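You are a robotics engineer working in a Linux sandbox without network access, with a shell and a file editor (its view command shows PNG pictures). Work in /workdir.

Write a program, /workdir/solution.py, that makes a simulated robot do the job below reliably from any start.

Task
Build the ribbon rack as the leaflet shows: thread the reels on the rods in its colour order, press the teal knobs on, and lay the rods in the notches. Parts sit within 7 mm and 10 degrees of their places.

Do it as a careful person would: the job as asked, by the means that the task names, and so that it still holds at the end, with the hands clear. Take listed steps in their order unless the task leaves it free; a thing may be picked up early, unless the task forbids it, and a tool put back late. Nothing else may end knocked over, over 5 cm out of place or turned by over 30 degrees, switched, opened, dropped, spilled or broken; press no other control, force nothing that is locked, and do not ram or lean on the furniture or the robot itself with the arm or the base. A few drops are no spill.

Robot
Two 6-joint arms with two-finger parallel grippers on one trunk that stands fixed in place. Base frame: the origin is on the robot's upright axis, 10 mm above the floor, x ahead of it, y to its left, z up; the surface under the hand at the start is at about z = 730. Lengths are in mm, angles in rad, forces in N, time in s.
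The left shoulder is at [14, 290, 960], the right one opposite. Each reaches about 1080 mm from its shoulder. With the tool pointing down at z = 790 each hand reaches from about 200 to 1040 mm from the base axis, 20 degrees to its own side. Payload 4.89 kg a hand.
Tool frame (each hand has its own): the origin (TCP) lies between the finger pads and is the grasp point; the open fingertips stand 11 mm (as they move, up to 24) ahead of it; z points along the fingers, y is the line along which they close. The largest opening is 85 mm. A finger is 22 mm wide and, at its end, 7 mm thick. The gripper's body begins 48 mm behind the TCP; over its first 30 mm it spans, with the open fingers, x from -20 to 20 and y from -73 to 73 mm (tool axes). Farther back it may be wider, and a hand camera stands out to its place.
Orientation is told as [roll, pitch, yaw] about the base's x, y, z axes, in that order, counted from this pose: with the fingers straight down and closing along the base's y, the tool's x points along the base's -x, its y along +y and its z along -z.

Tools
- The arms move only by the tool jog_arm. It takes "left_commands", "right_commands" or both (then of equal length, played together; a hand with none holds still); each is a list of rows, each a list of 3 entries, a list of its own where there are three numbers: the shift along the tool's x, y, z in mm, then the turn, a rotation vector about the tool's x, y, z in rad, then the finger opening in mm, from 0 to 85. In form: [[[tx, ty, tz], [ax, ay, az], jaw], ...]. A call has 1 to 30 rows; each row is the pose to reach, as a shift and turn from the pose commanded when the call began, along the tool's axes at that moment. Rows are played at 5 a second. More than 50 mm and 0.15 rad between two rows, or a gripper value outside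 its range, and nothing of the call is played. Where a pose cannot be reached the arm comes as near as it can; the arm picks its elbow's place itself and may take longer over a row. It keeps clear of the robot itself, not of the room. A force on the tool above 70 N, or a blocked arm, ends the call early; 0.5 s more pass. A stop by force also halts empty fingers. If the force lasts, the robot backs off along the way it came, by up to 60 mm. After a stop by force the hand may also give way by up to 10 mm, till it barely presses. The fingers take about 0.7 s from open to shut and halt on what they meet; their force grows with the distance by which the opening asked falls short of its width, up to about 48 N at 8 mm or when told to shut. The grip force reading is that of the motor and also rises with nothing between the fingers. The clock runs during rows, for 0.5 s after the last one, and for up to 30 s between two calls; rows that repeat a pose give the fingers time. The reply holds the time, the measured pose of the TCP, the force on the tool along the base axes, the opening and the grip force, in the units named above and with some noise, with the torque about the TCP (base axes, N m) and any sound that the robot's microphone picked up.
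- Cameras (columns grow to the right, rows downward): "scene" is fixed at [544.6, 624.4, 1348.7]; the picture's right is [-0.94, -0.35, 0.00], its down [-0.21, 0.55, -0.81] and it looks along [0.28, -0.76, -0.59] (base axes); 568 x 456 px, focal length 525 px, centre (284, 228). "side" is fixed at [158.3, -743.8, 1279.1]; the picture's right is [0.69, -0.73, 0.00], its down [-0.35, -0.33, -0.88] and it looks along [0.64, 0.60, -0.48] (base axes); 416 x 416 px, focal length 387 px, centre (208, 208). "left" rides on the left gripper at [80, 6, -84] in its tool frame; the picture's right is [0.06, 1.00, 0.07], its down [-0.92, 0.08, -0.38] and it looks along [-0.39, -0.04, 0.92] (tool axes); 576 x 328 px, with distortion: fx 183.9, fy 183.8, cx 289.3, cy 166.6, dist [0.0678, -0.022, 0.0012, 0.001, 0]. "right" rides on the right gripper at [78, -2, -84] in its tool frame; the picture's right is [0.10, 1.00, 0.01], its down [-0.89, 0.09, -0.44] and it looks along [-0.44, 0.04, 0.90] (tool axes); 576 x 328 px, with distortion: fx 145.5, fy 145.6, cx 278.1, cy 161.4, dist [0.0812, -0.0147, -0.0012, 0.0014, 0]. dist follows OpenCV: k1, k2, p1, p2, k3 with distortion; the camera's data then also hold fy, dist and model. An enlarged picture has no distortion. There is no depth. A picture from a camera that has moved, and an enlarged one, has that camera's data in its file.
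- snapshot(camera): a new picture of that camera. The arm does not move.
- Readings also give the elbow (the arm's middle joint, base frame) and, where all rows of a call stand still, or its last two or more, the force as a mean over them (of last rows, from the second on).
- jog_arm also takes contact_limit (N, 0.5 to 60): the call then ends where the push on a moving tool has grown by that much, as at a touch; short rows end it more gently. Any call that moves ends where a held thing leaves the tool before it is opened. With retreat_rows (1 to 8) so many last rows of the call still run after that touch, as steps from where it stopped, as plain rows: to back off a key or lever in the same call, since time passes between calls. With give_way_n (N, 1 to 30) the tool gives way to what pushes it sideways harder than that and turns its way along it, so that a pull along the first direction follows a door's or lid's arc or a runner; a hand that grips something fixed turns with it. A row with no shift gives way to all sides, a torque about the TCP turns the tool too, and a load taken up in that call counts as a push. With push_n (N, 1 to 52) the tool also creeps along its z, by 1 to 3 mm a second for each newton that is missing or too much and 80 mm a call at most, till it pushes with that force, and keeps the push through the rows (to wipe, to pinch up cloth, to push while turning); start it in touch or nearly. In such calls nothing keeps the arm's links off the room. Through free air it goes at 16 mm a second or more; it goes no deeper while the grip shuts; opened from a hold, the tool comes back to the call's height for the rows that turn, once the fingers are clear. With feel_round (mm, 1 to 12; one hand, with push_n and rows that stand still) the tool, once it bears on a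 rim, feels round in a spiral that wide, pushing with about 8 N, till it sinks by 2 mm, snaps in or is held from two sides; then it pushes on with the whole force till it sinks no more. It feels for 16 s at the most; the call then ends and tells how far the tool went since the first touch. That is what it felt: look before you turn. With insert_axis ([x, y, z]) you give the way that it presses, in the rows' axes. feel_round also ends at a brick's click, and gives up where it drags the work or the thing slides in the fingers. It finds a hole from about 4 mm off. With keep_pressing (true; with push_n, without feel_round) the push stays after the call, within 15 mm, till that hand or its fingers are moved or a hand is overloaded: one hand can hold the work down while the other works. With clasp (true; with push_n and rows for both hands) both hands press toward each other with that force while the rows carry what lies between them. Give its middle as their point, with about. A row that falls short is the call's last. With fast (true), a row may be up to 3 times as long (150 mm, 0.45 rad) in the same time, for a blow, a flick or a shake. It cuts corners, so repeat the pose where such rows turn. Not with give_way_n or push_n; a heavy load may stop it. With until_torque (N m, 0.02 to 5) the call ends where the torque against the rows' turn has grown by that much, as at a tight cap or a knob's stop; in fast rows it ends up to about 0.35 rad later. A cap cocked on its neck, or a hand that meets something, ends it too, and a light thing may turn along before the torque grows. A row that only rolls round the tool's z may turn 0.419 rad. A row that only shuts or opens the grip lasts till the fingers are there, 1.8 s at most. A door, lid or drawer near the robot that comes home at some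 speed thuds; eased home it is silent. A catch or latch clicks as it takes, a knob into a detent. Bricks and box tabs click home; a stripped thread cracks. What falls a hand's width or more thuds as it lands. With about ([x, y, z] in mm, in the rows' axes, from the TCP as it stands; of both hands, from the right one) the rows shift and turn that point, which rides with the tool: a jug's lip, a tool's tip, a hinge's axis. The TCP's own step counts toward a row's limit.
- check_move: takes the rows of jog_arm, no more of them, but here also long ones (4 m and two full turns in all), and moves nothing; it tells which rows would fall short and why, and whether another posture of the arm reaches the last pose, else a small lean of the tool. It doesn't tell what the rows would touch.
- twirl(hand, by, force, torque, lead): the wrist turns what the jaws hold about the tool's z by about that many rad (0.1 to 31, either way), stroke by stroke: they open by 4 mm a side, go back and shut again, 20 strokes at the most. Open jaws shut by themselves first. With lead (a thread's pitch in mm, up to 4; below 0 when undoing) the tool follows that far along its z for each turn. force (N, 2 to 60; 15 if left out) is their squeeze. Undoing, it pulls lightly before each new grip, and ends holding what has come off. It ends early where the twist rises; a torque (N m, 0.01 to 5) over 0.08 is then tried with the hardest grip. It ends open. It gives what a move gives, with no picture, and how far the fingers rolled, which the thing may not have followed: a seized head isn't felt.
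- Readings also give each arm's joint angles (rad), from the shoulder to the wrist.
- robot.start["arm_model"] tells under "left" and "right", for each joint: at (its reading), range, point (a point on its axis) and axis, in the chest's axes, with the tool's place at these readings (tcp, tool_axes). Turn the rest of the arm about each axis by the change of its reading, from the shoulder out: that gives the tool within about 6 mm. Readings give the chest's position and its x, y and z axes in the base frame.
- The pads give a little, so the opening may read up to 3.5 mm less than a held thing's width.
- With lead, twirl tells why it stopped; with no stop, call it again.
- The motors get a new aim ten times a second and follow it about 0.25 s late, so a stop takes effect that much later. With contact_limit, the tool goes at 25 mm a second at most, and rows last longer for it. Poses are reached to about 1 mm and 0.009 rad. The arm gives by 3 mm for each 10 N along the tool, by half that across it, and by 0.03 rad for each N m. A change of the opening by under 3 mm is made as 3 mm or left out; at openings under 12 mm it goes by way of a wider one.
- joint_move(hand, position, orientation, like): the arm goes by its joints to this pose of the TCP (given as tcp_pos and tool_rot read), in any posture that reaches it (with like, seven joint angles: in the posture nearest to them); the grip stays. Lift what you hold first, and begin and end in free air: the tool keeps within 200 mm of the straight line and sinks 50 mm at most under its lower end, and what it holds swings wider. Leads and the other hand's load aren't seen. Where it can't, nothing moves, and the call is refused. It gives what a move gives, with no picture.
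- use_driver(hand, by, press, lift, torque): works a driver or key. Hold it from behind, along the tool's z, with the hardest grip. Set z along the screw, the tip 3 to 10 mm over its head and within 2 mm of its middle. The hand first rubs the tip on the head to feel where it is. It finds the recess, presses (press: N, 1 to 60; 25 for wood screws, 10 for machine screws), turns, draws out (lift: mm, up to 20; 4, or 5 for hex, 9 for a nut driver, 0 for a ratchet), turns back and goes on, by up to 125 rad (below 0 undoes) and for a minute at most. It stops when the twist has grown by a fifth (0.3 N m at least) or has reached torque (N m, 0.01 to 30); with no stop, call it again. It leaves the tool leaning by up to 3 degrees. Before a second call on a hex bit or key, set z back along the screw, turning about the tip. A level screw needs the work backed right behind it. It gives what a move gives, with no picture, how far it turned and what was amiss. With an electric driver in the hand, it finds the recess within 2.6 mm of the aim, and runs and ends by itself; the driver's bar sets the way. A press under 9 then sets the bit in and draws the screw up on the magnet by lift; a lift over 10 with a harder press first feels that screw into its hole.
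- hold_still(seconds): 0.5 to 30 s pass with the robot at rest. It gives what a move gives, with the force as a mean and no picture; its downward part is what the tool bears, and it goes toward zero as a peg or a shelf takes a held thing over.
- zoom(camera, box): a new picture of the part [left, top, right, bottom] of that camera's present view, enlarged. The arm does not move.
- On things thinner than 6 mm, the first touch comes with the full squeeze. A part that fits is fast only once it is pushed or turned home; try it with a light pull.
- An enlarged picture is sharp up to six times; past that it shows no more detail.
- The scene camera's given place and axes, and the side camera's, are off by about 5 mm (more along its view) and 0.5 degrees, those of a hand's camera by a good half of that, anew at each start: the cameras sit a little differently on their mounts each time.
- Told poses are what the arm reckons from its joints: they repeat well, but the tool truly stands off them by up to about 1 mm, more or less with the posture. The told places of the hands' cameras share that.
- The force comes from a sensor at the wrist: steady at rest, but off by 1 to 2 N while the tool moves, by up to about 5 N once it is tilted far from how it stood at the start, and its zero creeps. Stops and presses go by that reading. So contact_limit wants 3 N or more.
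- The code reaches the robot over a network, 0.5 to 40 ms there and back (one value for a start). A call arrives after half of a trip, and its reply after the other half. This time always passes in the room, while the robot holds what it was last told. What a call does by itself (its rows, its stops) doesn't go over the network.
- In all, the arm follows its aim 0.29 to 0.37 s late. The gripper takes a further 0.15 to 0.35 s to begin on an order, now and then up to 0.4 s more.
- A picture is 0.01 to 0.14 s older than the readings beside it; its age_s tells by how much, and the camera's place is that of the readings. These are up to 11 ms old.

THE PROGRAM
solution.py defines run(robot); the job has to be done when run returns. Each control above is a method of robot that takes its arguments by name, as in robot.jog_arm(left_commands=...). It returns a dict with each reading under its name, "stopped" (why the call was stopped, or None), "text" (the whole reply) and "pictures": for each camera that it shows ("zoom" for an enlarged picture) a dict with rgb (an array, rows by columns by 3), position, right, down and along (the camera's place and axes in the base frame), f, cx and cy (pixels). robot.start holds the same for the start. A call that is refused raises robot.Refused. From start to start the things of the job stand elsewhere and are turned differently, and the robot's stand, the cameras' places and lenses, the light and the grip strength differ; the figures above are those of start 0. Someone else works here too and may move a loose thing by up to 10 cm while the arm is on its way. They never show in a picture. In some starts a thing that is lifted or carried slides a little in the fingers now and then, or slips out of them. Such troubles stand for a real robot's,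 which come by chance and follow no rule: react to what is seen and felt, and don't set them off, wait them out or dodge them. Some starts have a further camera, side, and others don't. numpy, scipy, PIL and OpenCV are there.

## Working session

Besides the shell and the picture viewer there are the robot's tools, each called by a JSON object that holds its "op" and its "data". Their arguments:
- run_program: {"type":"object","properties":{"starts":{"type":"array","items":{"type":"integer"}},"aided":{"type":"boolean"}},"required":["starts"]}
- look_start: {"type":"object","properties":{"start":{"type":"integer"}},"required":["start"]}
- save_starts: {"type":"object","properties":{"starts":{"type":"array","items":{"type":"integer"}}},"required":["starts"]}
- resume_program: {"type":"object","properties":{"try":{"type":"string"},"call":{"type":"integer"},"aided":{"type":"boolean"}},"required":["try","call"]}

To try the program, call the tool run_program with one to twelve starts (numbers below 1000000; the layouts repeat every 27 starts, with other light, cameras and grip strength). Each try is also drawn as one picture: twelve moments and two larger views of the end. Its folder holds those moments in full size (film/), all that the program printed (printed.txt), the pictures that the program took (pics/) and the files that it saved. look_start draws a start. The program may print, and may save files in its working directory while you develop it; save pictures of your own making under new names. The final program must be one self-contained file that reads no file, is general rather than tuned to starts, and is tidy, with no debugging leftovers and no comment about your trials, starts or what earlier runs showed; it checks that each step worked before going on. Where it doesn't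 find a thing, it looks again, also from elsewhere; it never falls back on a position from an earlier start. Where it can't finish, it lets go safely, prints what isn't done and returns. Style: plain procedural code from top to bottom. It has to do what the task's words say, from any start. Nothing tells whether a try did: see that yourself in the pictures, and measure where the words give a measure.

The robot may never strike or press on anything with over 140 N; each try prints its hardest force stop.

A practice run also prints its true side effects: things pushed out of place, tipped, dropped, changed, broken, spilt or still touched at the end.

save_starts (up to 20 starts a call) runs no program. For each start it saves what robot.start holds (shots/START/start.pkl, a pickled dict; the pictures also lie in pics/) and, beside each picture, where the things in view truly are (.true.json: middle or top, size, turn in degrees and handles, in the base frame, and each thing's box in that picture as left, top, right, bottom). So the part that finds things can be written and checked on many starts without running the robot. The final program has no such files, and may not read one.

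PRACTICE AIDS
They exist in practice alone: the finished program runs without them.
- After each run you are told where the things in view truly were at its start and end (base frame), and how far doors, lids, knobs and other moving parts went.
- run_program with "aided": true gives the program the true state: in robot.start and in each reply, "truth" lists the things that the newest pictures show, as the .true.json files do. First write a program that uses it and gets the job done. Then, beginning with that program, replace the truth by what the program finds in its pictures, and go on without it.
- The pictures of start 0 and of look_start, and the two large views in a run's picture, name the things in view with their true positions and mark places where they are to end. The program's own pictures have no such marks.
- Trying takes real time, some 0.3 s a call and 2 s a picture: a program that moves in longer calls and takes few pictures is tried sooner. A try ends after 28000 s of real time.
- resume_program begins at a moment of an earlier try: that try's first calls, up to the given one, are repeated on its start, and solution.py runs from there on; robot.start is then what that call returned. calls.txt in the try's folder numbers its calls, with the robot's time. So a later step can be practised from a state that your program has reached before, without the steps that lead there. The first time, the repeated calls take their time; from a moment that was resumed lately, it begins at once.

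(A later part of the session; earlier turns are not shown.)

```bash
cd /workdir && cat src/i_hand.py src/j_steps.py src/z_main.py
```

```text
# ---------------------------------------------------------------- handling

def load():
    """The held thing, where it is now."""
    return dict(job["held"]["thing"], pose=tool(job["held"]["hand"]) @ job["held"]["pose"])


def move(hand, path, **options):
    """Move one hand and see that it keeps its load. Tells whether a touch that was allowed ended the move."""
    stop, held = play({hand: path}, **options), job["held"]
    if stop and "left the tool" in stop:
        play({hand: 4 * [tool(hand)]})
    if held and job["reading"][held["hand"] + "_width"] < 3:
        held["thing"]["pose"] = load()["pose"]
        job.update(held={}, doubted=held["thing"])
        raise Trouble(f"the {held['thing']['name']} slipped out of the fingers")
    if stop and not options:
        raise Trouble(stop)
    return bool(stop)


def park(hand):
    if length((tool(hand) - rest_pose(hand))[:3, 3]) > 10:
        move(hand, way_to(hand, rest_pose(hand)))


def travel(hand, goal):
    park(OTHER[hand])
    move(hand, way_to(hand, goal) + [goal])


def adjust(hand, goal, within=0.7):
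    """Go to a pose nearby, and make up for what the arm falls short."""
    for _ in range(4):
        move(hand, straight(tool(hand), goal, 20) + [goal])
        if length((tool(hand) - goal)[:2, 3]) < within:
            break


def lower(hand, goal, step=5.0):
    """Go slowly to a pose. Tells whether something was touched on the way."""
    return move(hand, straight(tool(hand), goal, step), contact_limit=5)


def push_down(hand, force, **options):
    move(hand, 4 * [tool(hand)], push_n=force, insert_axis=(-tool(hand)[2, :3]).tolist(), **options)


def look_at(hand, thing, in_front=()):
    middle, balls = middle_of(thing), finger_balls(job["reading"][hand + "_width"]) - [0, 0, 0, 1.2]
    fingers = {"shape": {"balls": balls}, "pose": tool(hand), "size": np.ones(3)}
    return unhidden(look(hand, middle, length(outline_of(thing) - middle).max() + 12), thing, [fingers, *in_front])


def check_place(hand, thing):
    """See that a thing is where it is thought to be, and note its place exactly.

    A poor view will do for a thing that has just been seen there from three sides.
    """
    job["doubted"] = thing
    view = look_at(hand, thing, [load()] if job["held"] else [])
    found = fit(thing, [view], shift=4, rise=0.2, tilt=0.05 * (thing["kind"] in CARD), spin=0.05)
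    note("  place", thing["name"], found["match"], (found["pose"] - thing["pose"])[:3, 3])  # dbg
    keep("place", view, thing, found)  # dbg
    if found["match"] > 0.5:
        relocate(thing, fit_core(found, view, [0], shift=1, rise=0.2, spin=0)["pose"])
    elif job["unmoved"] is not thing or found["match"] < 0.25:
        raise Trouble(f"the {thing['name']} is not where it was expected")


def squared(pose, kind):
    """A pose in the tool's frame, as the closed pads make it."""
    across = pose[:3, 0 if kind == "side" else 1]
    return frame(pose[:3, 3] * [1, 0, 1], swing(across, np.sign(across[1]) * Y) @ pose[:3, :3])


def check_load(hand):
    """See how the held thing sits in the fingers."""
    held, thing = job["held"], load()
    if thing["kind"] == "side":
        thing["shape"] = dict(thing["shape"], play=0.3)
    view = look_at(hand, thing)
    found = fit(thing, [view], shift=1, rise=1, tilt=0.1 if thing["kind"] in CARD else 0.02, spin=0.02)
    if found["match"] < 0.7:
        slips = [frame((x, 0, z), turn(angle * Y)) for x in (-8, -4, 0, 4, 8) for z in (-3, 1, 5, 9) for angle in (-0.25, 0, 0.25)]
        guesses = [dict(thing, pose=tool(hand) @ slip @ held["pose"]) for slip in slips]
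        slipped = best_fit(guesses, [view], shift=3, rise=3, tilt=0.1)
        note("  slipped?", found["match"], slipped["match"])  # dbg
        found = slipped if slipped["match"] > found["match"] + 0.1 else found
    note("  load", thing["name"], found["match"], (inverse(tool(hand)) @ found["pose"] - held["pose"])[:3, 3], np.degrees(turn_vector((inverse(tool(hand)) @ found["pose"] @ inverse(held["pose"]))[:3, :3])))  # dbg
    keep("load", view, thing, found)  # dbg
    if found["match"] > 0.4:
        pose = inverse(tool(hand)) @ fit_core(found, view, [0, -1.3, -2.6], shift=1.5, rise=1.5, spin=0)["pose"]
        held["pose"] = squared(pose, "side") if thing["kind"] == "side" else pose


def tool_for(goal, height=0.0):
    """The tool's pose, turned no more than is needed, that holds its load so high over the goal."""
    now = load()
    if now["kind"] != "side":
        goal = frame(goal[:3, 3], swing(now["pose"][:3, 2], goal[:3, 2]) @ now["pose"][:3, :3])
    return shifted(goal, height * Z) @ inverse(job["held"]["pose"])


def best_end(goals, skip):
    """Of all the poses that the goals allow the held thing, the one that is easiest to reach, or None."""
    held = job["held"]
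    ends = [pose for goal in goals for pose in spun(held["thing"], goal)]
    index = easiest(held["hand"], ends @ inverse(held["pose"]), held["opening"] - 5, skip)[1]
    return None if index is None else ends[index]


def carry_over(goals, skip, height):
    """Bring the held thing so high over the best of the goals, and give that one.

    Where the camera looks down on a reel or knob, it stops short so as not to hide the goal.
    """
    hand, end = job["held"]["hand"], best_end(goals, skip)
    if end is None:
        raise Trouble(f"there is no room to put the {load()['name']} in its place")
    pose = end @ inverse(job["held"]["pose"])
    if skip and pose[2, 0] > 0:
        pose = shifted(pose, pose[:3, 2] * [-90, -90, 0])
    travel(hand, upward(hand, pose, height)[-1])
    check_load(hand)
    return end


def let_go(hand):
    held = job["held"]
    held["thing"]["pose"] = load()["pose"]
    job.update(held={}, doubted=held["thing"])
    set_opening(hand, held["opening"] - 5)
    move(hand, straight(tool(hand), shifted(tool(hand), 20 * Z), 10) + upward(hand, shifted(tool(hand), 20 * Z), 75))


def grasp(thing, grip):
    hand = grip["hand"]
    note("take", thing["name"], hand, grip["cost"], thing["pose"][:3, 3], lean_of(thing), np.degrees(np.arctan2(grip["tool"][0, 2], -grip["tool"][2, 2])))  # dbg
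    thing["pose"], job["opening"][hand], job["doubted"] = grip["start"], grip["opening"], thing
    travel(hand, upward(hand, thing["pose"] @ grip["tool"], 100)[-1])
    for height in (25, 0):
        check_place(hand, thing)
        goal = thing["pose"] @ grip["tool"]
        touched = lower(hand, shifted(goal, height * Z))
        if (touched or not height) and length((tool(hand) - goal)[:3, 3]) > 3:
            job["shunned"].append(goal)
            raise Trouble(f"the fingers did not get down to the {thing['name']}")
    width = set_opening(hand, 0)
    note("  width", width, grip["width"], (tool(hand) - thing["pose"] @ grip["tool"])[:3, 3])  # dbg
    if abs(width + 1 - grip["width"]) > 4:
        set_opening(hand, grip["opening"])
        raise Trouble(f"the fingers missed the {thing['name']}")
    thing["pose"], job["held"] = None, dict(grip, thing=thing, pose=squared(inverse(grip["tool"]), thing["kind"]))
    move(hand, straight(tool(hand), shifted(tool(hand), 22 * Z), 8))


def take_up(thing, goals, skip=()):
    """Get the thing into a hand that can bring it to one of the goals, and give that hand."""
    if job["held"] and (job["held"]["thing"] is not thing or best_end(goals, skip) is None):
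        set_down()
    for _ in range(5):
        if job["held"]:
            return job["held"]["hand"]
        grip = plan_move(locate(thing), goals, skip)
        if grip:
            grasp(thing, grip)
        else:
            make_room(thing)
    raise Trouble(f"the {thing['name']} can't be gripped")


def resting_goals(thing, fallen):
    turns = range(0, 360, 45) if fallen or thing["kind"] == "side" else [0]
    return [frame(point, turn(np.radians(angle) * Z)) @ resting_poses(thing, fallen)[0]
            for point, merit in free_places(thing) for angle in turns]


def set_down():
    """Put the held thing on a free place, upright if the grip allows it."""
    hand, thing = job["held"]["hand"], job["held"]["thing"]
    goals = resting_goals(thing, False)
    end = carry_over(goals if best_end(goals, ()) is not None else resting_goals(thing, True), (), 35)
    if not lower(hand, tool_for(end, 5)):
        lower(hand, tool_for(end, -10), 1.0)
    note("  down", (load()["pose"] - end)[:3, 3], job["reading"][hand + "_wrist_force"])  # dbg
    let_go(hand)
    thing["pose"] = frame([*thing["pose"][:2, 3], end[2, 3]], end[:3, :3])
    check_place(hand, thing)


def make_room(thing):
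    """Where no grip serves: shift the thing to a free place, or else the nearest part that can be shifted."""
    loose = [other for other in placed_things() if other["kind"] not in ("base", "board", "leaflet") and "seat" not in other]
    for other in sorted(loose, key=lambda other: distance_to(thing, outline_of(other)).min() - 99 * (other is thing))[:5]:
        for fallen in (False, True) if lean_of(other) > 40 else (False,):
            grip = plan_move(other, resting_goals(other, fallen))
            if grip:
                grasp(other, grip)
                return set_down()
    raise Trouble(f"the {thing['name']} is out of the hands' reach")


# ---------------------------------------------------------------- looking over the table

def tour(with_depth):
    """Wide views of the whole table from both hands, each time from other places, and points on what stands there."""
    views, rows = [], []
    job["tours"] += 1
    aside = 25 * np.sin(2.1 * (job["tours"] - 1))
    for x, left, right, pitch, yaw in ((540, 410, -160, 0, 0), (540, 160, -410, 0, 0), (790, 160, -410, -0.25, 0),
                                       (790, 410, -160, -0.25, 0), (690, 300, -300, 0, -1.9), (690, 300, -300, -0.45, 0),
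                                       (690, 300, -300, 0, 1.9), (600, 170, -170, -1.0, 0)):
        move_both({hand: frame((x - aside, y, 1075), tool_axes(0.3 * OUTWARD[hand] * (abs(y) > 400), pitch, yaw))
                   for hand, y in zip(HANDS, (left, right))})
        views += [look_wide(hand) for hand in HANDS]
        if with_depth and left != -right:
            rows += [(hand, []) for hand in HANDS]
            for step in np.array([0, 20, 30]) * -np.sign(left + right):
                if step:
                    move_both({hand: shifted(tool(hand), step * (tool(hand) @ job["mount"][hand])[:3, 0]) for hand in HANDS})
                for hand, row in rows[-2:]:
                    row.append(enlarge(hand, (-1.2, -0.75), (1.2, 0.6)))
    move_both({hand: rest_pose(hand) for hand in HANDS})
    keep_tour(views, rows)  # dbg
    return views, rows


def move_both(goals):
    stop = play({hand: sweep(hand, tool(hand), goal) + [goal] for hand, goal in goals.items()})
    if stop:
        raise Trouble(stop)


def survey():
    """Find the kit and whatever else is on the table, and read the leaflet."""
    job.update(things=[], camera_fix={hand: np.eye(4) for hand in HANDS}, scale=0.96, table=732.0)
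    move_both({hand: shifted(tool(hand), (1080 - tool(hand)[2, 3]) * Z) for hand in HANDS})
    views, rows = tour(with_depth=True)
    calibrate(views)
    measure_kit(views)
    job["things"] = list_kit()
    take_stock(views)
    for name in ("base", "first board", "second board", "leaflet"):
        if part(name)["pose"] is None:
            raise Trouble(f"the {name} is not in sight")
    find_bench()
    map_clutter(np.vstack([depth_points(hand, row) for hand, row in rows]))
    read_leaflet(views)


def search_table():
    if job["held"]:
        set_down()
    for hand in HANDS:
        park(hand)
        job["opening"][hand] = 85
    take_stock(tour(with_depth=False)[0])


def locate(thing):
    """The thing, searched for first if its place is unknown."""
    if thing["pose"] is None:
        search_table()
    if thing["pose"] is None:
        raise Trouble(f"the {thing['name']} is nowhere to be seen")
    return thing


def vantage(hand, point, roll):
    """A pose from which the hand looks down on a point, as steeply as the arm's reach and the room allow, or None."""
    outward = unit((point - rest_pose(hand)[:3, 3] + 300 * X) * [1, 1, 0])
    for slope, height in itertools.product(np.arange(0, 1, 0.15), (235, 320)):
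        pose = pose_with_roll(hand, point + height * (Z - slope * outward), unit(slope * outward - Z), roll)
        if spare_reach(hand, pose) > 5 and room_for(hand, pose, 85) > 25:
            return pose
    return None


def look_around(thing):
    """Look from three sides at where a thing was last known to be, and take stock there."""
    point = np.append(middle_of(thing)[:2], job["table"])
    hand, views = HANDS[int(point[1] < 0)], []
    for roll in (-2.0, 0.0, 2.0):
        pose = vantage(hand, point, roll)
        if pose is not None:
            travel(hand, pose)
            if not job["held"] and job["opening"][hand] < 85:
                set_opening(hand, 85)
            views.append(without(look_wide(hand), [load()] if job["held"] else []))
    keep_around(views, thing)  # dbg
    take_stock(views, np.add.outer(point[:2], (-170, 170)), thing)
    job["unmoved"] = thing if thing["pose"] is not None and length((middle_of(thing) - point)[:2]) < 3 else None


# ---------------------------------------------------------------- the steps of the job

def off_by(thing, pose):
    """How far a thing is from a pose, in mm; a turn about a round thing's axis doesn't count."""
    if thing["pose"] is None:
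        return np.inf
    points = rectangle(0, 0, -40, 40, 0) if thing["kind"] == "side" else [0 * Z, 2 * own_points(thing, middle_of(thing)) + 5 * Z]
    return length(points_of(thing, points) - points_of(dict(thing, pose=pose), points)).max()


def nearest_loose(kind, pose):
    loose = [thing for thing in job["things"] if thing["kind"] == kind and "seat" not in thing]
    return min(loose, key=lambda thing: 0 if thing is job["held"].get("thing") else off_by(thing, pose))


def on_rod(rod, height):
    return rod["pose"] @ frame(rod["size"] * height * Z)


def confirm(hand, thing, pose, slack):
    """After letting go, see that the thing has come to rest in this pose."""
    thing["pose"] = pose
    check_place(hand, thing)
    if off_by(thing, pose) > slack:
        raise Trouble(f"the {thing['name']} is not in its place")


def join(rod, thing):
    """From now on the reel or knob is a part of the rod."""
    job["things"] = [other for other in job["things"] if other is not thing]
    rod.update({"knob": thing} if thing["kind"] == "knob" else {"reels": rod["reels"] + [thing]})
    rod["shape"], job["doubted"] = rod_shape(rod["reels"], rod["knob"]), rod


def stand_rod(kind, slack=4.0):
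    """See to it that the rod stands on its head, with room round it, where both hands reach it."""
    rod = part(f"{kind} rod")
    if rod is not job["held"].get("thing"):
        merit = standing_places(rod, locate(rod)["pose"][None, :3, 3])[1][0]
        if lean_of(rod) < 3 and (rod["reels"] or merit > free_places(rod)[0][1] - slack):
            rod["pose"] = frame(rod["pose"][:3, 3])
            return rod
    take_up(rod, resting_goals(rod, False))
    set_down()
    if lean_of(rod) > 3:
        raise Trouble(f"the {kind} rod does not stand yet")
    return rod


def ready_rod(kind):
    """Bring a rod to its working place at once, unless a side has to go first."""
    rod = part(f"{kind} rod")
    if job["held"] or (rod["pose"] is not None and plan_move(rod, resting_goals(rod, False))):
        stand_rod(kind, slack=2.0)


def seat_side(slot):
    base = locate(part("base"))
    seat = frame(base["size"] * slot)
    side = nearest_loose("side", base["pose"] @ seat)
    if off_by(side, base["pose"] @ seat) > 3:
        hand = take_up(side, [base["pose"] @ seat])
        carry_over([base["pose"] @ seat], (), 75)
        check_place(hand, base)
        adjust(hand, tool_for(base["pose"] @ seat, 19), 0.3)
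        lower(hand, tool_for(base["pose"] @ seat, -1.5), 1.5)
        note("  in", (load()["pose"] - base["pose"] @ seat)[:3, 3], job["reading"][hand + "_wrist_force"])  # dbg
        if off_by(load(), base["pose"] @ seat) > 3:
            push_down(hand, 10, feel_round=3)
            note("  felt", (load()["pose"] - base["pose"] @ seat)[:3, 3], job["reading"][hand + "_wrist_force"])  # dbg
        if (load()["pose"] - base["pose"])[2, 3] > 2.5:
            raise Trouble("the side did not go into its slot")
        let_go(hand)
        check_place(hand, base)
        confirm(hand, side, base["pose"] @ seat, 3)
    side["seat"] = seat


def find_hidden():
    """Look for the parts that the sides hid where they stood."""
    if len(placed_things()) < len(job["things"]):
        search_table()


def slip_on(thing, rod, start, end):
    """Take a reel or knob over the rod's tip and down between these heights on the rod, and let it go there."""
    hand = take_up(thing, [on_rod(rod, end)], [rod["name"]])
    carry_over([on_rod(rod, end)], [rod["name"]], start + 55 - end)
    check_place(hand, rod)
    adjust(hand, tool_for(on_rod(rod, start)))
    if not lower(hand, tool_for(on_rod(rod, max(start - 18, end))), 2.0) and start - 18 > end:
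        lower(hand, tool_for(on_rod(rod, end)))
    note("  on", (load()["pose"] - on_rod(rod, end))[:3, 3], job["reading"][hand + "_wrist_force"])  # dbg
    if own_points(rod, load()["pose"][:3, 3])[2] > start - 11:
        raise Trouble(f"the {thing['name']} did not go over the rod's tip")
    let_go(hand)
    return hand


def thread_reel(kind):
    rod = stand_rod(kind)
    reel, height = part(rod["order"][len(rod["reels"])]), COLLAR + REEL * (len(rod["reels"]) + 0.5)
    if off_by(reel, on_rod(rod, height)) > 4:
        hand = slip_on(reel, rod, ROD_TIP + 15, max(95, height + 2))
        confirm(hand, reel, on_rod(rod, height), 4)
    join(rod, reel)


def press_knob(kind):
    rod = stand_rod(kind)
    knob = nearest_loose("knob", on_rod(rod, KNOB_SEAT))
    if off_by(knob, on_rod(rod, KNOB_SEAT)) > 4:
        job["snapped"] = False
        confirm(slip_on(knob, rod, ROD_TIP + 6, KNOB_SEAT + 2), knob, on_rod(rod, KNOB_SEAT + 1), 4)
    top = on_rod(rod, KNOB_SEAT + 28)
    top[:2, 3] = knob["pose"][:2, 3]
    poses = spun(knob, top) @ frame(fingertip(0) * Z, FINGERS_DOWN)
    (cost, index), hand = min(((easiest(hand, poses, 0, [rod["name"], knob["name"]]), hand) for hand in HANDS),
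                              key=lambda choice: choice[0][0] + length((tool(choice[1]) - top)[:3, 3]) / 100)
    if index is None:
        raise Trouble("no hand can press on the knob")
    job["opening"][hand] = 0
    travel(hand, shifted(poses[index], 40 * Z))
    check_place(hand, knob)
    adjust(hand, shifted(poses[index], 8 * Z))
    lower(hand, shifted(poses[index], -4 * Z), 1.5)
    for force in (15, 25, 37, 52):
        push_down(hand, force)
        note("  press", force, job["snapped"], (tool(hand) - poses[index])[:3, 3], job["reading"][hand + "_wrist_force"])  # dbg
        if job["snapped"]:
            break
    proud = (tool(hand) - poses[index])[2, 3]
    move(hand, upward(hand, tool(hand), 70))
    if not job["snapped"] and abs(proud) > 1.5:
        raise Trouble("the knob did not snap on")
    join(rod, knob)


def lay_rod(kind):
    base, rod = locate(part("base")), part(f"{kind} rod")
    seat = frame(base["size"] * NOTCHES[kind], turn(np.pi / 2 * Y))
    if off_by(rod, base["pose"] @ seat) > 4.5:
        hand = take_up(rod, [base["pose"] @ seat])
        carry_over([base["pose"] @ seat], (), 75)
        check_place(hand, base)
        adjust(hand, tool_for(base["pose"] @ seat, 38))
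        check_load(hand)
        adjust(hand, tool_for(base["pose"] @ seat, 38))
        lower(hand, tool_for(base["pose"] @ seat, -1), 2.0)
        note("  laid", (load()["pose"] - base["pose"] @ seat)[:3, 3], job["reading"][hand + "_wrist_force"])  # dbg
        if off_by(load(), base["pose"] @ seat) > 6:
            raise Trouble(f"the {kind} rod did not go into its notches")
        let_go(hand)
        confirm(hand, rod, base["pose"] @ seat, 4.5)
    rod["seat"] = seat


def recover():
    """After a trouble: lift the hands clear, and see how things stand where it happened."""
    for hand in HANDS:
        move(hand, climb(hand, tool(hand), 195))
    if job["doubted"] and job["doubted"]["pose"] is not None:
        look_around(job["doubted"])


def attempt(step, *arguments):
    """Try a step until it has worked, five times at the most. Tells whether it has."""
    job.update(doubted=None, unmoved=None, shunned=[])
    for count in range(5):
        try:
            note("STEP", step.__name__, arguments, count, "call", job.get("calls"))  # dbg
            keep_state(step, arguments, count)  # dbg
            if count:
                recover()
            step(*arguments)
            return True
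        except (Trouble, job["robot"].Refused) as trouble:
            note("TROUBLE", trouble)  # dbg
            print(f"Trouble: {trouble}")
    return False


def withdraw():
    """Put down whatever is held, and take both hands away from the work."""
    if job["held"]:
        set_down()
    for hand in HANDS:
        park(hand)


def run(robot):
    job.update(robot=robot, reading=robot.start, lens=robot.start["pictures"], opening={hand: 85 for hand in HANDS},
               held={}, snapped=False, tours=0, bench=np.eye(4), clutter=cKDTree(np.empty((0, 3))))
    job["mount"] = {hand: inverse(tool(hand)) @ told_camera(job["lens"][hand]) for hand in HANDS}
    steps = [("find the parts and read the leaflet", survey)]
    steps += [(f"stand the {kind} rod up", ready_rod, kind) for kind in CARD]
    steps += [(f"put side {k + 1} into its slot", seat_side, slot) for k, slot in enumerate(SLOTS)]
    steps += [("find the remaining parts", find_hidden)]
    steps += [(f"thread {kind} reel {k + 1}", thread_reel, kind) for kind in CARD for k in range(len(COLOURS))]
    steps += [(f"press a knob onto the {kind} rod", press_knob, kind) for kind in CARD]
    steps += [(f"lay the {kind} rod into its notches", lay_rod, kind) for kind in CARD]
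    steps = begin_debug(steps)  # dbg
    while steps and attempt(*steps[0][1:]):
        steps.pop(0)
    attempt(withdraw)
    print("Not done: " + "; ".join(step[0] for step in steps) if steps else "The ribbon rack is built.")
```

```bash
cd /workdir && cat dev.py dbg.py ed.py lg.sh lk.py st.py; ls runs/012_start8 | head -50
```

```text
import glob,pickle,json,time,sys
for _f in sorted(glob.glob('/workdir/src/[a-y]_*.py')): exec(compile(open(_f).read(),_f,'exec'))
from mont import mont
from tr import truth,start
np.set_printoptions(precision=2,suppress=True,linewidth=200)
job.update(camera_fix={h:np.eye(4) for h in HANDS},scale=0.96,table=732.,things=[],held={},shunned=[])
def note(*a): print(*[round(float(x), 2) if isinstance(x, (float, np.floating)) else x for x in a])
def dump(*a): pass
def draw(view,things=(),mag=1,edges=False,crop=None):
    im=np.clip(view['rgb'],0,255).astype(np.uint8)[:,:,::-1].copy()
    im=cv2.resize(im,None,fx=mag,fy=mag,interpolation=cv2.INTER_CUBIC)
    def dot(px,c):
        for u,v in np.round((px+0.5)*mag-0.5).astype(int):
            if 0<=v<im.shape[0] and 0<=u<im.shape[1]: im[v,u]=c
    if edges: dot(view['pixels'],(0,255,0))
    for t in things:
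        if t['pose'] is None: continue
        p,w=visible_edges(dict(t,shape=dict(t['shape'],pitch=t['shape']['pitch']/3)),view); dot(project(view,points_of(t,p)),(255,0,0))
    if crop is not None:
        c=(project(view,crop[0])+0.5)*mag; im=cv2.getRectSubPix(im,(crop[1],crop[1]),(float(round(c[0]))+.5,float(round(c[1]))+.5))
    return im
def revive(v):
    T=v['told']; w=make_view(v['hand'],dict(rgb=v['rgb'],f=v['f'],cx=v['centre'][0]+.5,cy=v['centre'][1]+.5,position=T[:3,3],right=T[:3,0],down=T[:3,1],along=T[:3,2]),ndimage.binary_dilation(v['valid'],iterations=3))
    return dict(w,valid=v['valid'])
def load_survey(s):
    f=sorted(glob.glob(f'/workdir/runs/*_start{s}/survey.pkl'))[-1]
    D=pickle.load(open(f,'rb'))
    job.update(camera_fix={h:np.eye(4) for h in HANDS},scale=0.96,table=732.,things=[])
    if isinstance(D,list): return dict(views=[stitch(h,d[h]) for d in D for h in HANDS],trios=[])
    D['views']=[revive(v) for v in D['views']]; job['mount']=D['mount']; job['reading']=D['reading']
    return D
def nearest_truth(s,t):
    m=middle_of(t); b=min(truth(s),key=lambda q:length(np.array(q['centre'])-m)); d=length(np.array(b['centre'])-m)
    return f"{t['match']:.2f}:{b['name'].split()[-1][:2]}{d:.0f}" if d<30 else f"{t['match']:.2f}@{m[0]:.0f},{m[1]:.0f},{m[2]:.0f}"
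def unslim(v):
    return revive(dict(v,rgb=cv2.imdecode(v['rgb'],1),valid=np.ones_like(cv2.imdecode(v['valid'],0),bool)))|dict(valid=cv2.imdecode(v['valid'],0)>0)
def stream(f):
    out=[]
    with open(f,'rb') as h:
        while True:
            try: out.append(pickle.load(h))
            except Exception: return out
def looks(run): return stream(glob.glob(f'/workdir/runs/{run}')[0]+'/looks.pkl')
def states(run): return stream(glob.glob(f'/workdir/runs/{run}')[0]+'/states.pkl')
def use(run,t=1e9):
    job.update([s for s in states(run) if s['reading']['time']<=t][-1])
def draw_hits(v,t,mag=1):
    im=draw(v,[],mag); p,w=visible_edges(t,v); P=points_of(t,p)
    if len(p):
        n,off,apart,px=match_edges(v,P,w@t['pose'][:3,:3].T); ok=apart<1.3*(.5*px+.15+t['shape'].get('play',0))
        for q,o in zip(((project(v,P)+.5)*mag).astype(int),ok): cv2.circle(im,q.tolist(),1,(0,255,0) if o else (0,0,255),-1)
    return im


import pickle, os, time as _time
np.set_printoptions(precision=2, suppress=True, linewidth=200)
RESUME = None
_count = itertools.count()
def note(*a):
    a = [round(float(x), 2) if isinstance(x, (float, np.floating)) else x for x in a]
    with open("log.txt", "a") as f: print("%6.1f" % job.get("reading", {}).get("time", 0), *a, file=f)
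def dump(name, what):
    pickle.dump(what, open(name + ".pkl", "wb"))
def _slim(v):
    return dict({k: x for k, x in v.items() if k not in ("tree", "pixels", "angles")}, rgb=cv2.imencode(".png", np.clip(v["rgb"], 0, 255).astype(np.uint8))[1], valid=cv2.imencode(".png", v["valid"].astype(np.uint8))[1])
def _state():
    return {k: v for k, v in job.items() if k not in ("robot", "steps")}
def keep(tag, view, thing, found):
    with open("looks.pkl", "ab") as f: pickle.dump(dict(tag=tag, time=job["reading"]["time"], view=_slim(view), thing=thing, found=found, tool=tool(view["hand"])), f)
def keep_tour(views, rows):
    dump("tour%d" % job["tours"], dict(views=[_slim(v) for v in views], trios=rows, job=_state()))
def keep_around(views, thing):
    dump("around%d" % job["reading"]["time"], dict(views=[_slim(v) for v in views], name=thing["name"], job=_state()))
def keep_state(step, arguments, count):
    with open("states.pkl", "ab") as f: pickle.dump(dict(_state(), left=len(job["steps"]), lens=None), f)
def heard(r):
    for line in r["text"].split("\n"):
        if "heard" in line or "out of reach" in line: note("  !", line[:170])
class _Counting:
    def __init__(s, robot): s.r = robot; s.Refused = robot.Refused
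    def __getattr__(s, n):
        def f(**k):
            job["calls"] = job.get("calls", 0) + 1
            return getattr(s.r, n)(**k)
        return f
def begin_debug(steps):
    job["robot"] = _Counting(job["robot"]); job["steps"] = steps
    return steps
def sub(f,a,b):
    f='/workdir/src/'+f if '/' not in f else f
    s=open(f).read(); assert s.count(a)==1,(f,a,s.count(a)); open(f,'w').write(s.replace(a,b))
def redef(f,name,new):
    import re
    f='/workdir/src/'+f
    s=open(f).read(); m=re.search(r'^def %s\(.*?(?=\n\n\n|\n\Z)'%name,s,re.S|re.M); assert m,name
    if new: s=s[:m.start()]+new.strip('\n')+s[m.end():]
    else: s=s[:m.start()-3]+s[m.end():]
    open(f,'w').write(s)
#!/bin/bash
# lg.sh run from to
awk -v a=$2 -v b=$3 '$1>=a && $1<=b' /workdir/runs/$1/log.txt | sed 's/stopped in row [0-9]* ([a-z]* hand): //; s/the force on the tool changed.*/touch/; s/  */ /g' | cut -c1-${4:-140}
from dev import *
# lk.py run time[:tag] ...
run=sys.argv[1]; use(run); L=looks(run); ims=[];labs=[]
for a in sys.argv[2:]:
    t,_,tag=a.partition(':')
    for l in L:
        if abs(l['time']-float(t))<0.3 and (tag in l['tag'] or tag in l['thing']['name']):
            v=unslim(l['view']); im=draw(v,[l['found']]); im[~v['valid']]=im[~v['valid']]//2+np.uint8([0,0,40])
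            k=420/max(im.shape); ims.append(cv2.resize(im,None,fx=k,fy=k,interpolation=cv2.INTER_AREA if k<1 else cv2.INTER_CUBIC)); labs.append(f"{t} {l['tag']} {l['thing']['name']} {l['found']['match']:.2f}")
mont(ims,'v/a.png',3,labels=labs)
import sys,re,glob,collections
for d in sorted(glob.glob(f'/workdir/runs/{sys.argv[1]}')):
    M=collections.defaultdict(list); extra=[]
    for line in open(d+'/log.txt'):
        m=re.match(r'\s*([\d.]+)\s+(place|load) (?:\w+ )*?(base|side|rod|reel|knob) ([\d.]+)',line)
        if m: M[m[2][0]+'.'+m[3]].append((float(m[4]),m[1]))
        elif re.search(r'TROUBLE|felt|slipped\?|out of reach|press (25|37|52)|passed its|blocked',line): extra.append(re.sub(r'\s+',' ',line)[:100])
    print(d.split('/')[-1],' '.join(f"{k}:"+','.join(f"{v}@{float(t):.1f}" for v,t in sorted(x)[:3] if v<float(sys.argv[2] if sys.argv[2:] else .68)) for k,x in M.items() if min(x)[0]<float(sys.argv[2] if sys.argv[2:] else .68)))
    for e in extra[:8]: print('   ',e)
around226.pkl
around275.pkl
calls.txt
film
film.png
log.txt
looks.pkl
pics
printed.txt
solution.py
states.pkl
tour1.pkl
tour2.pkl
tour3.pkl
tour4.pkl
```

```bash
cd /workdir && cat src/h_plan.py src/f_move.py; ./lg.sh 012_start8 190 300 230
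```

```text
# ---------------------------------------------------------------- choosing grips, places and ways

def lean_of(thing):
    return np.degrees(np.arccos(np.clip(thing["pose"][2, 2], -1, 1)))


def spun(thing, pose):
    """All poses in which a thing looks the same, the first with its y axis level."""
    if thing["kind"] == "side":
        return [pose]
    first = np.arctan2(pose[2, 1], pose[2, 0]) if abs(pose[2, 2]) < 0.999 else -np.arctan2(pose[1, 0], pose[0, 0])
    return [pose @ frame(axes=turn((first + angle) * Z)) for angle in np.arange(24) * np.pi / 12]


def new_grip(thing, point, width, degrees, beyond, cost, aside=0.0, facing=np.eye(3)):
    """The tool's pose on a thing: leaning so from its axis, with the fingertips so far beyond the gripped point."""
    width *= thing["size"][0]
    axes = facing @ turn(np.radians(degrees) * Y) @ FINGERS_DOWN
    return {"tool": frame(thing["size"] * point, axes) @ frame((aside, 0, beyond - fingertip(width))),
            "width": width, "opening": width + 17, "cost": cost}


def shallow_grip(thing, point, width, degrees, depth, cost, facing=np.eye(3)):
    """A grip whose lowest finger corner reaches only so far under the gripped point."""
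    aside = np.clip(degrees / 3, -7, 7)
    beyond = (depth - (11 - abs(aside)) * np.sin(np.radians(abs(degrees)))) / np.cos(np.radians(degrees))
    return new_grip(thing, point, width, degrees, beyond, cost, aside, facing)


def grips_on(thing):
    kind = thing["kind"]
    if kind in CARD:
        width = 2 * thing["shape"]["drums"][0][0]
        grips = [shallow_grip(thing, 0 * Z, width, a, 6, abs(a) / 12) for a in (0, 12, -12, 24, -24, 36, -36)]
        grips += [new_grip(thing, 0 * Z, width, a, 9, 6) for a in (50, -50)]
    elif kind == "side":
        grips = [new_grip(thing, (lean * 1.1, y, z), 8, a, 10, abs(y) / 25 + abs(a) / 15 + abs(lean),
                          facing=turn(np.radians(lean) * Y) @ turn(way * np.pi / 2 * Z))
                 for y, z in ((6, 50), (-16, 46), (36, 52), (58, 62), (-57, 42)) for a in (0, 20, -20)
                 for lean in (0, 4, -4) for way in (1, -1)]
    elif kind == "knob":
        grips = [new_grip(thing, 22 * Z, 32, a, 10 - abs(a) / 12, abs(a) / 12) for a in (0, 15, -15, 30, -30, 45, -45, 60, -60)]
        grips += [shallow_grip(thing, 21 * Z, 32, a, 4.3, 6, turn(np.pi * X)) for a in (35, -35, 48, -48)]
    elif thing["reels"]:
        middle = (COLLAR + REEL * max(len(thing["reels"]) // 2, 0.5)) * Z
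        grips = [new_grip(thing, middle, 2 * thing["reels"][0]["shape"]["drums"][0][0], a, 11, abs(abs(a) - 62) / 15 + (a < 0))
                 for a in (45, -45, 55, -55, 65, -65, 75, -75, 85, -85)]
    else:
        grips = [new_grip(thing, 125 * Z, 10, a, 18, abs(a) / 12) for a in (0, 15, -15, 30, -30)]
        grips += [new_grip(thing, z * Z, 10, a, beyond, 4 + abs(z - 55) / 30 - beyond / 4, -7 * np.sin(np.radians(2 * a)))
                  for z in (55, 75, 100) for a in (40, -40, 52, -52, 64, -64, 76, -76, 94, -94, 115, -115) for beyond in (1, 5)]
    fitting = []
    for grip in sorted(grips, key=lambda grip: grip["cost"]):
        centres, radii = arm_balls("left", grip["tool"], grip["opening"])
        if (distance_to(dict(thing, pose=np.eye(4)), centres) - radii)[:-10].min() > 3:
            fitting.append(grip)
    return fitting


def easiest(hand, poses, opening, skip):
    """The cost of coming straight down to the best of these tool poses, and its index. What has failed costs more."""
    poses = np.array(poses)
    spare = np.minimum(spare_reach(hand, poses), spare_reach(hand, frame(25 * Z) @ poses))
    usable = np.nonzero((spare > 0) & (poses[:, 2, 2] < -0.05))[0]
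    gaps = np.full(len(poses), 40.0)
    for lifts in ([0], [15, 35, 60, 90, 125]):
        if len(usable):
            raised = np.array([frame(lift * Z) @ poses[usable] for lift in lifts])
            gaps[usable] = np.minimum(gaps[usable], room_for(hand, raised, opening, skip).min(0))
            usable = usable[gaps[usable] > 1]
    if not len(usable):
        return np.inf, None
    poses = poses[usable]
    costs = (40 / np.minimum(gaps[usable], 20) - 2 + 10 / (spare[usable] + 5) + 0.12 * np.abs(roll_of(hand, poses))
             + 1 + poses[:, 2, 2] + np.maximum(-OUTWARD[hand] * poses[:, 1, 3], 0) / 500)
    for failed in job["shunned"]:
        alike = (np.abs(poses[:, :3, 1] @ failed[:3, 1]) > 0.85) & (poses[:, :3, 2] @ failed[:3, 2] > 0.9)
        costs += 6 * (alike & (length((poses - failed)[:, :3, 3]) < 15))
    return costs.min(), usable[costs.argmin()]


def plan_move(thing, goals, skip=(), ignore=()):
    """The hand and the tool's pose on the thing with which it is best taken to one of the goals, or None."""
    best, starts = {"cost": np.inf}, spun(thing, thing["pose"])
    ends = [pose for goal in goals for pose in spun(thing, goal)]
    if 40 < lean_of(thing) < 140:
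        starts = starts[::12]
    for grip, hand in itertools.product(grips_on(thing), HANDS):
        if grip["cost"] + 0.7 > best["cost"]:
            break
        taking, index = easiest(hand, starts @ grip["tool"], grip["opening"], [thing["name"], *ignore])
        if grip["cost"] + taking < best["cost"]:
            cost = grip["cost"] + taking + easiest(hand, ends @ grip["tool"], grip["opening"] - 5, [thing["name"], *skip])[0]
            if cost < best["cost"]:
                best = dict(grip, hand=hand, cost=cost, start=starts[index])
    return best if "hand" in best else None


def standing_places(thing, points):
    """The floor under these points, and how good a place each is to stand a thing on and work at it with either hand."""
    points = points * [1, 1, 0] + job["table"] * Z
    on_bench = carry(inverse(job["bench"]), points)
    merit = np.minimum(on_bench[:, 0] + 40, 0) / 50 + np.minimum(job["clutter"].query(points + 40 * Z)[0], 170) / 30
    level = on_bench[:, 0] > -140
    for other in placed_things([thing["name"]]):
        if other["kind"] == "board":
            u, v, _ = own_points(other, points).T
            inside = -corner_distance(np.abs(u) - 121, np.abs(v + 40.5) - 163.5)
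            points[inside > 0, 2] = other["pose"][2, 3]
            level &= (np.abs(inside) > 26) & (np.hypot(u, v) > 50) & (corner_distance(np.abs(u) - 40, np.abs(v - 80) - 14) > 28)
    near, far = np.full(len(points), 75.0), np.full(len(points), 160.0)
    for other in placed_things([thing["name"]]):
        if other["kind"] != "board":
            gaps = cKDTree(outline_of(other)[:, :2]).query(points[:, :2])[0] * (distance_to(other, points + 9 * Z) > 0)
            near = np.minimum(near, gaps)
            far = np.minimum(far, gaps + {"rod": 0, "side": 30, "base": 45, "leaflet": 0}.get(other["kind"], 999))
    spare = np.min([posture(hand, points + 230 * Z, -Z)[2] for hand in HANDS], axis=0)
    merit += near / 12 + far / 22 + np.minimum(spare, 60) / 20 - np.abs(points[:, 1]) / 300
    return points, np.where(level & (near > 30) & (spare > 0), merit, -np.inf)


def free_places(thing):
    """The best places to stand a thing on, well apart, each with its merit."""
    points, merit = standing_places(thing, np.array(list(itertools.product(range(440, 860, 8), range(-360, 361, 8), [0.0]))))
    places, least = [], merit.max() - 1
    while len(places) < 3 and merit.max() > least:
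        places.append((points[merit.argmax()], merit.max()))
        merit = np.where(length(points - places[-1][0]) > 70, merit, -np.inf)
    if not places:
        raise Trouble(f"there is no free place for the {thing['name']}")
    return places


def within_reach(hand, pose):
    """The pose, drawn in toward the arm's foot if it is too far out."""
    inward = unit((np.array([60, 420 * OUTWARD[hand], 0]) - pose[:3, 3]) * [1, 1, 0])
    drawn = (shifted(pose, pull * inward) for pull in range(0, 200, 4))
    return next((near for near in drawn if posture(hand, near[:3, 3], near[:3, 2])[2] > 0), pose)


def load_points(hand, poses):
    """Points on the fingertips and on what they hold, for these tool poses."""
    points = np.array(rectangle(-11, 11, -45, 45, 24), float)
    if job["held"].get("hand") == hand:
        points = np.vstack([points, outline_of(dict(job["held"]["thing"], pose=job["held"]["pose"]))[::3]])
    return points @ np.swapaxes(poses[..., :3, :3], -1, -2) + poses[..., None, :3, 3]


def upward(hand, pose, rise):
    return [within_reach(hand, step) for step in straight(pose, shifted(pose, rise * Z), 35)]


def climb(hand, pose, height):
    """The way up from a pose until the fingers, their load and the camera are so high over the table."""
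    lowest = min(load_points(hand, pose)[:, 2].min(), (pose @ job["mount"][hand])[2, 3] - 25)
    return upward(hand, pose, max(job["table"] + height - lowest, 0))


def way_to(hand, goal):
    """Up, across and down to a pose, no higher than there is need to."""
    ways = []
    for height, upright in itertools.product((195, 245, 300, 350), (False, True)):
        up, down = climb(hand, tool(hand), height), climb(hand, goal, height)[::-1]
        corners = [up[-1], down[0]]
        if upright:
            middle = within_reach(hand, frame((up[-1] + down[0])[:3, 3] / 2, FINGERS_DOWN))[:3, 3]
            corners.insert(1, pose_with_roll(hand, middle, -Z, np.mean(roll_of(hand, np.array(corners)))))
        across = np.array([pose for a, b in zip(corners, corners[1:]) for pose in sweep(hand, a, b)])
        gaps = np.minimum(room_for(hand, across, max(job["opening"][hand], 50)), free_space(load_points(hand, across), 0).min(-1) + 10)
        ways.append((min(gaps.min(), 25 + 3 * (spare_reach(hand, across).min() + 3)), up + list(across) + down))
        if ways[-1][0] >= 25:
            break
    gap, path = max(ways, key=lambda way: way[0])
    if gap < 3:
        raise Trouble("the arm finds no free way")
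    return [pose for a, b in zip([tool(hand)] + path, path + [goal]) for pose in straight(a, b)]


# ---------------------------------------------------------------- moving and looking

def play(paths, **options):
    """Take the hands through lists of poses. Gives the reason if that was cut short."""
    count = max(len(path) for path in paths.values())
    for first in range(0, count, 30):
        rows = {}
        for hand, path in paths.items():
            steps = [inverse(tool(hand)) @ path[min(k, len(path) - 1)] for k in range(first, min(first + 30, count))]
            rows[hand + "_commands"] = [[step[:3, 3].tolist(), turn_vector(step[:3, :3]).tolist(), float(job["opening"][hand])]
                                        for step in steps]
        job["reading"] = job["robot"].jog_arm(**rows, **options)
        job["snapped"] |= "snap" in job["reading"]["text"]
        heard(job["reading"])  # dbg
        if job["reading"]["stopped"]:
            note("  stop", job["reading"]["stopped"][:90])  # dbg
            return job["reading"]["stopped"]
    return None


def straight(start, end, step=45.0):
    shift, twist = end[:3, 3] - start[:3, 3], turn_vector(end[:3, :3] @ start[:3, :3].T)
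    count = int(max(length(shift) / step, length(twist) / 0.14)) + 1
    return [frame(start[:3, 3] + k * shift, turn(k * twist) @ start[:3, :3]) for k in np.arange(1, count + 1) / count]


def sweep(hand, start, end):
    """A straight way on which the wrist stays within its range, passing near upright if the tool's lean changes much."""
    rolls = roll_of(hand, start), roll_of(hand, end)
    count = len(straight(start, end))
    while True:
        path = [pose_with_roll(hand, (1 - k) * start[:3, 3] + k * end[:3, 3], unit((1 - k) * start[:3, 2] + k * end[:3, 2]),
                               (1 - k) * rolls[0] + k * rolls[1]) for k in np.arange(count + 1) / count]
        if count > 120 or all(len(straight(a, b)) == 1 for a, b in zip(path, path[1:])):
            return [pose for a, b in zip(path, path[1:]) for pose in straight(a, b)]
        count += 2


def set_opening(hand, opening):
    job["opening"][hand] = opening
    play({hand: [tool(hand)]})
    return job["reading"][hand + "_width"]


def enlarge(hand, low, high):
    """An enlarged picture between two directions, given as tangents from the camera's axis."""
    lens = job["lens"][hand]
    size = np.array(lens["rgb"].shape[1::-1])
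    corners = np.array([low, high], float)
    spread = np.minimum((corners ** 2).sum(1, keepdims=True), 2.5)
    corners = corners * (1 + lens["dist"][0] * spread + lens["dist"][1] * spread ** 2) * lens["f"] + [lens["cx"], lens["cy"]]
    first = np.clip(corners[0], 0, size - 40)
    box = np.concatenate([first, np.clip(corners[1], first + 40, size)])
    return job["robot"].zoom(camera=hand, box=box.round().astype(int).tolist())["pictures"]["zoom"]


def without_fingers(view):
    camera = inverse(camera_of(view)) @ tool(view["hand"])
    valid = view["valid"].astype(np.uint8)
    for *centre, radius in finger_balls(job["reading"][view["hand"] + "_width"]):
        local = carry(camera, centre)
        if local[2] > 25:
            u, v = local[:2] / local[2] * view["f"] + view["centre"]
            cv2.circle(valid, (int(u), int(v)), int(1.15 * radius / local[2] * view["f"]), 0, -1)
    return dict(view, valid=valid > 0)


def look(hand, point, radius):
    local = carry(inverse(tool(hand) @ job["mount"][hand]), point)
    depth = max(local[2], 30)
    half = radius / depth * np.sqrt(1 + (local[:2] / depth) ** 2)
    return make_view(hand, enlarge(hand, local[:2] / depth - half, local[:2] / depth + half))


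def look_wide(hand):
    return without_fingers(stitch(hand, [enlarge(hand, (left, top), (right, bottom))
                                         for left, right in ((-1.05, 0.02), (-0.02, 1.05))
                                         for top, bottom in ((-0.9, -0.28), (-0.32, 0.3))]))
 192.4 place blue ribbon reel 0.93 [ 0.11 0.23 -0.08]
 196.2 width 48.4 48.86 [-0.25 0.74 0.04]
 200.3 load blue ribbon reel 0.82 [-0.43 0.05 0.62] [-0.11 -0.48 -0. ]
 200.3 place ribbon rod 0.79 [ 0.76 -0.5 -0.01]
 207.1 on [0.38 0.14 0.32] [0.2, 0.3, 0.1]
 210.1 place blue ribbon reel 0.29 [ 0.74 -0.2 0. ]
 210.1 TROUBLE the blue ribbon reel is not where it was expected
 210.1 STEP thread_reel ('ribbon',) 1 call 186
 226.8 stock []
 226.8 take ribbon rod left 0.63 [ 609.04 -113.97 737.84] 0.09 0.0
 236.8 place ribbon rod 0.72 [-0.42 0.1 0. ]
 240.4 place ribbon rod 0.77 [-0.14 0.15 -0. ]
 243.7 width 9.6 9.77 [ 0.3 -0.37 -0.22]
 248.4 slipped? 0.4 0.48
 248.4 load ribbon rod 0.4 [ 0.07 -0.44 -0.05] [ 0.23 0.07 -0. ]
 253.3 stop touch
 253.3 down [-0.33 0.39 -1.24] [0.3, 0.5, 0.5]
 256.3 place ribbon rod 0.46 [-1.26 0.64 0. ]
 256.3 TROUBLE the ribbon rod is not where it was expected
 256.3 STEP thread_reel ('ribbon',) 2 call 219
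 275.5 stock [('ribbon rod', None), ('blue ribbon reel', None)]
```

```bash
cd /workdir && grep -n "TROUBLE" runs/012_start12/log.txt | head -3; t=$(grep -m1 TROUBLE runs/012_start12/log.txt | awk '{print int($1)}'); ./lg.sh 012_start12 $((t-25)) $((t+70)) 230
```

```text
50: 224.4 TROUBLE the blue ribbon reel is not where it was expected
62: 271.2 TROUBLE the ribbon rod is not where it was expected
66: 326.8 TROUBLE the ribbon rod is nowhere to be seen
 200.8 place blue ribbon reel 0.94 [-0.13 0.04 -0.08]
 204.5 place blue ribbon reel 0.95 [-0.14 -0.19 -0.11]
 208.5 width 46.8 46.89 [ 0.35 -0.13 0.12]
 214.7 load blue ribbon reel 0.89 [0.07 0.17 0.74] [ 0.1 -0.28 0.05]
 214.7 place ribbon rod 0.81 [-0.36 -0.22 -0. ]
 221.4 on [-0.55 0.39 0.28] [-0.5, -0.9, 1.2]
 224.4 place blue ribbon reel 0.25 [ 0.01 -0.52 -0. ]
 224.4 TROUBLE the blue ribbon reel is not where it was expected
 224.4 STEP thread_reel ('ribbon',) 1 call 247
 238.9 stock []
 238.9 take ribbon rod left 0.27 [756.59 -26.29 744.09] 0.3 0.0
 250.0 place ribbon rod 0.69 [ 0.57 -0.02 -0. ]
 253.7 place ribbon rod 0.65 [-0.3 0.01 -0.01]
 257.1 width 9.2 9.38 [-0.56 -0.22 -0.75]
 262.4 slipped? 0.37 0.49
 262.4 load ribbon rod 0.49 [-24.26 -0.93 3.63] [ 0.69 -15.36 -0.07]
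 268.2 stop touch
 268.2 down [ 0.3 -0.09 -6.21] [-0.4, 0.1, 1.8]
 271.2 place ribbon rod 0.05 [ 0.33 0.36 -0. ]
 271.2 TROUBLE the ribbon rod is not where it was expected
 271.2 STEP thread_reel ('ribbon',) 2 call 280
 289.4 stock [('ribbon rod', None)]
```

```bash
cd /workdir && python lk.py 012_start8 210.1 200.3 && cp v/a.png v/a8.png && python lk.py 012_start12 224.4 214.7 && python -c "
import cv2,numpy as np
a=cv2.imread('v/a8.png');b=cv2.imread('v/a.png');w=max(a.shape[1],b.shape[1])
p=lambda x:np.pad(x,((0,0),(0,w-x.shape[1]),(0,0)))
cv2.imwrite('v/a.png',np.vstack([p(a),p(b)]))"; grep -h "place blue ribbon\|place pink twine" runs/012_start{1,2,4,5,9,10,11}/log.txt | awk '{print $3,$4,$6}' | paste -sd' '
```

```text
blue ribbon 0.93 blue ribbon 0.93 blue ribbon 0.94 pink twine 0.9 pink twine 0.92 pink twine 0.92 blue ribbon 0.94 blue ribbon 0.94 blue ribbon 0.94 pink twine 0.94 pink twine 0.92 pink twine 0.9 blue ribbon 0.91 blue ribbon 0.11 blue ribbon 0.94 blue ribbon 0.94 blue ribbon 0.95 pink twine 0.89 pink twine 0.87 pink twine 0.93 blue ribbon 0.91 blue ribbon 0.92 blue ribbon 0.92 pink twine 0.93 pink twine 0.91 pink twine 0.88 blue ribbon 0.95 blue ribbon 0.94 blue ribbon 0.92 pink twine 0.93 pink twine 0.91 pink twine 0.91 blue ribbon 0.91 blue ribbon 0.91 blue ribbon 0.92 pink twine 0.9 pink twine 0.89 pink twine 0.86 blue ribbon 0.95 blue ribbon 0.12 blue ribbon 0.88 blue ribbon 0.83 blue ribbon 0.94 pink twine 0.95 pink twine 0.94 pink twine 0.92
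```

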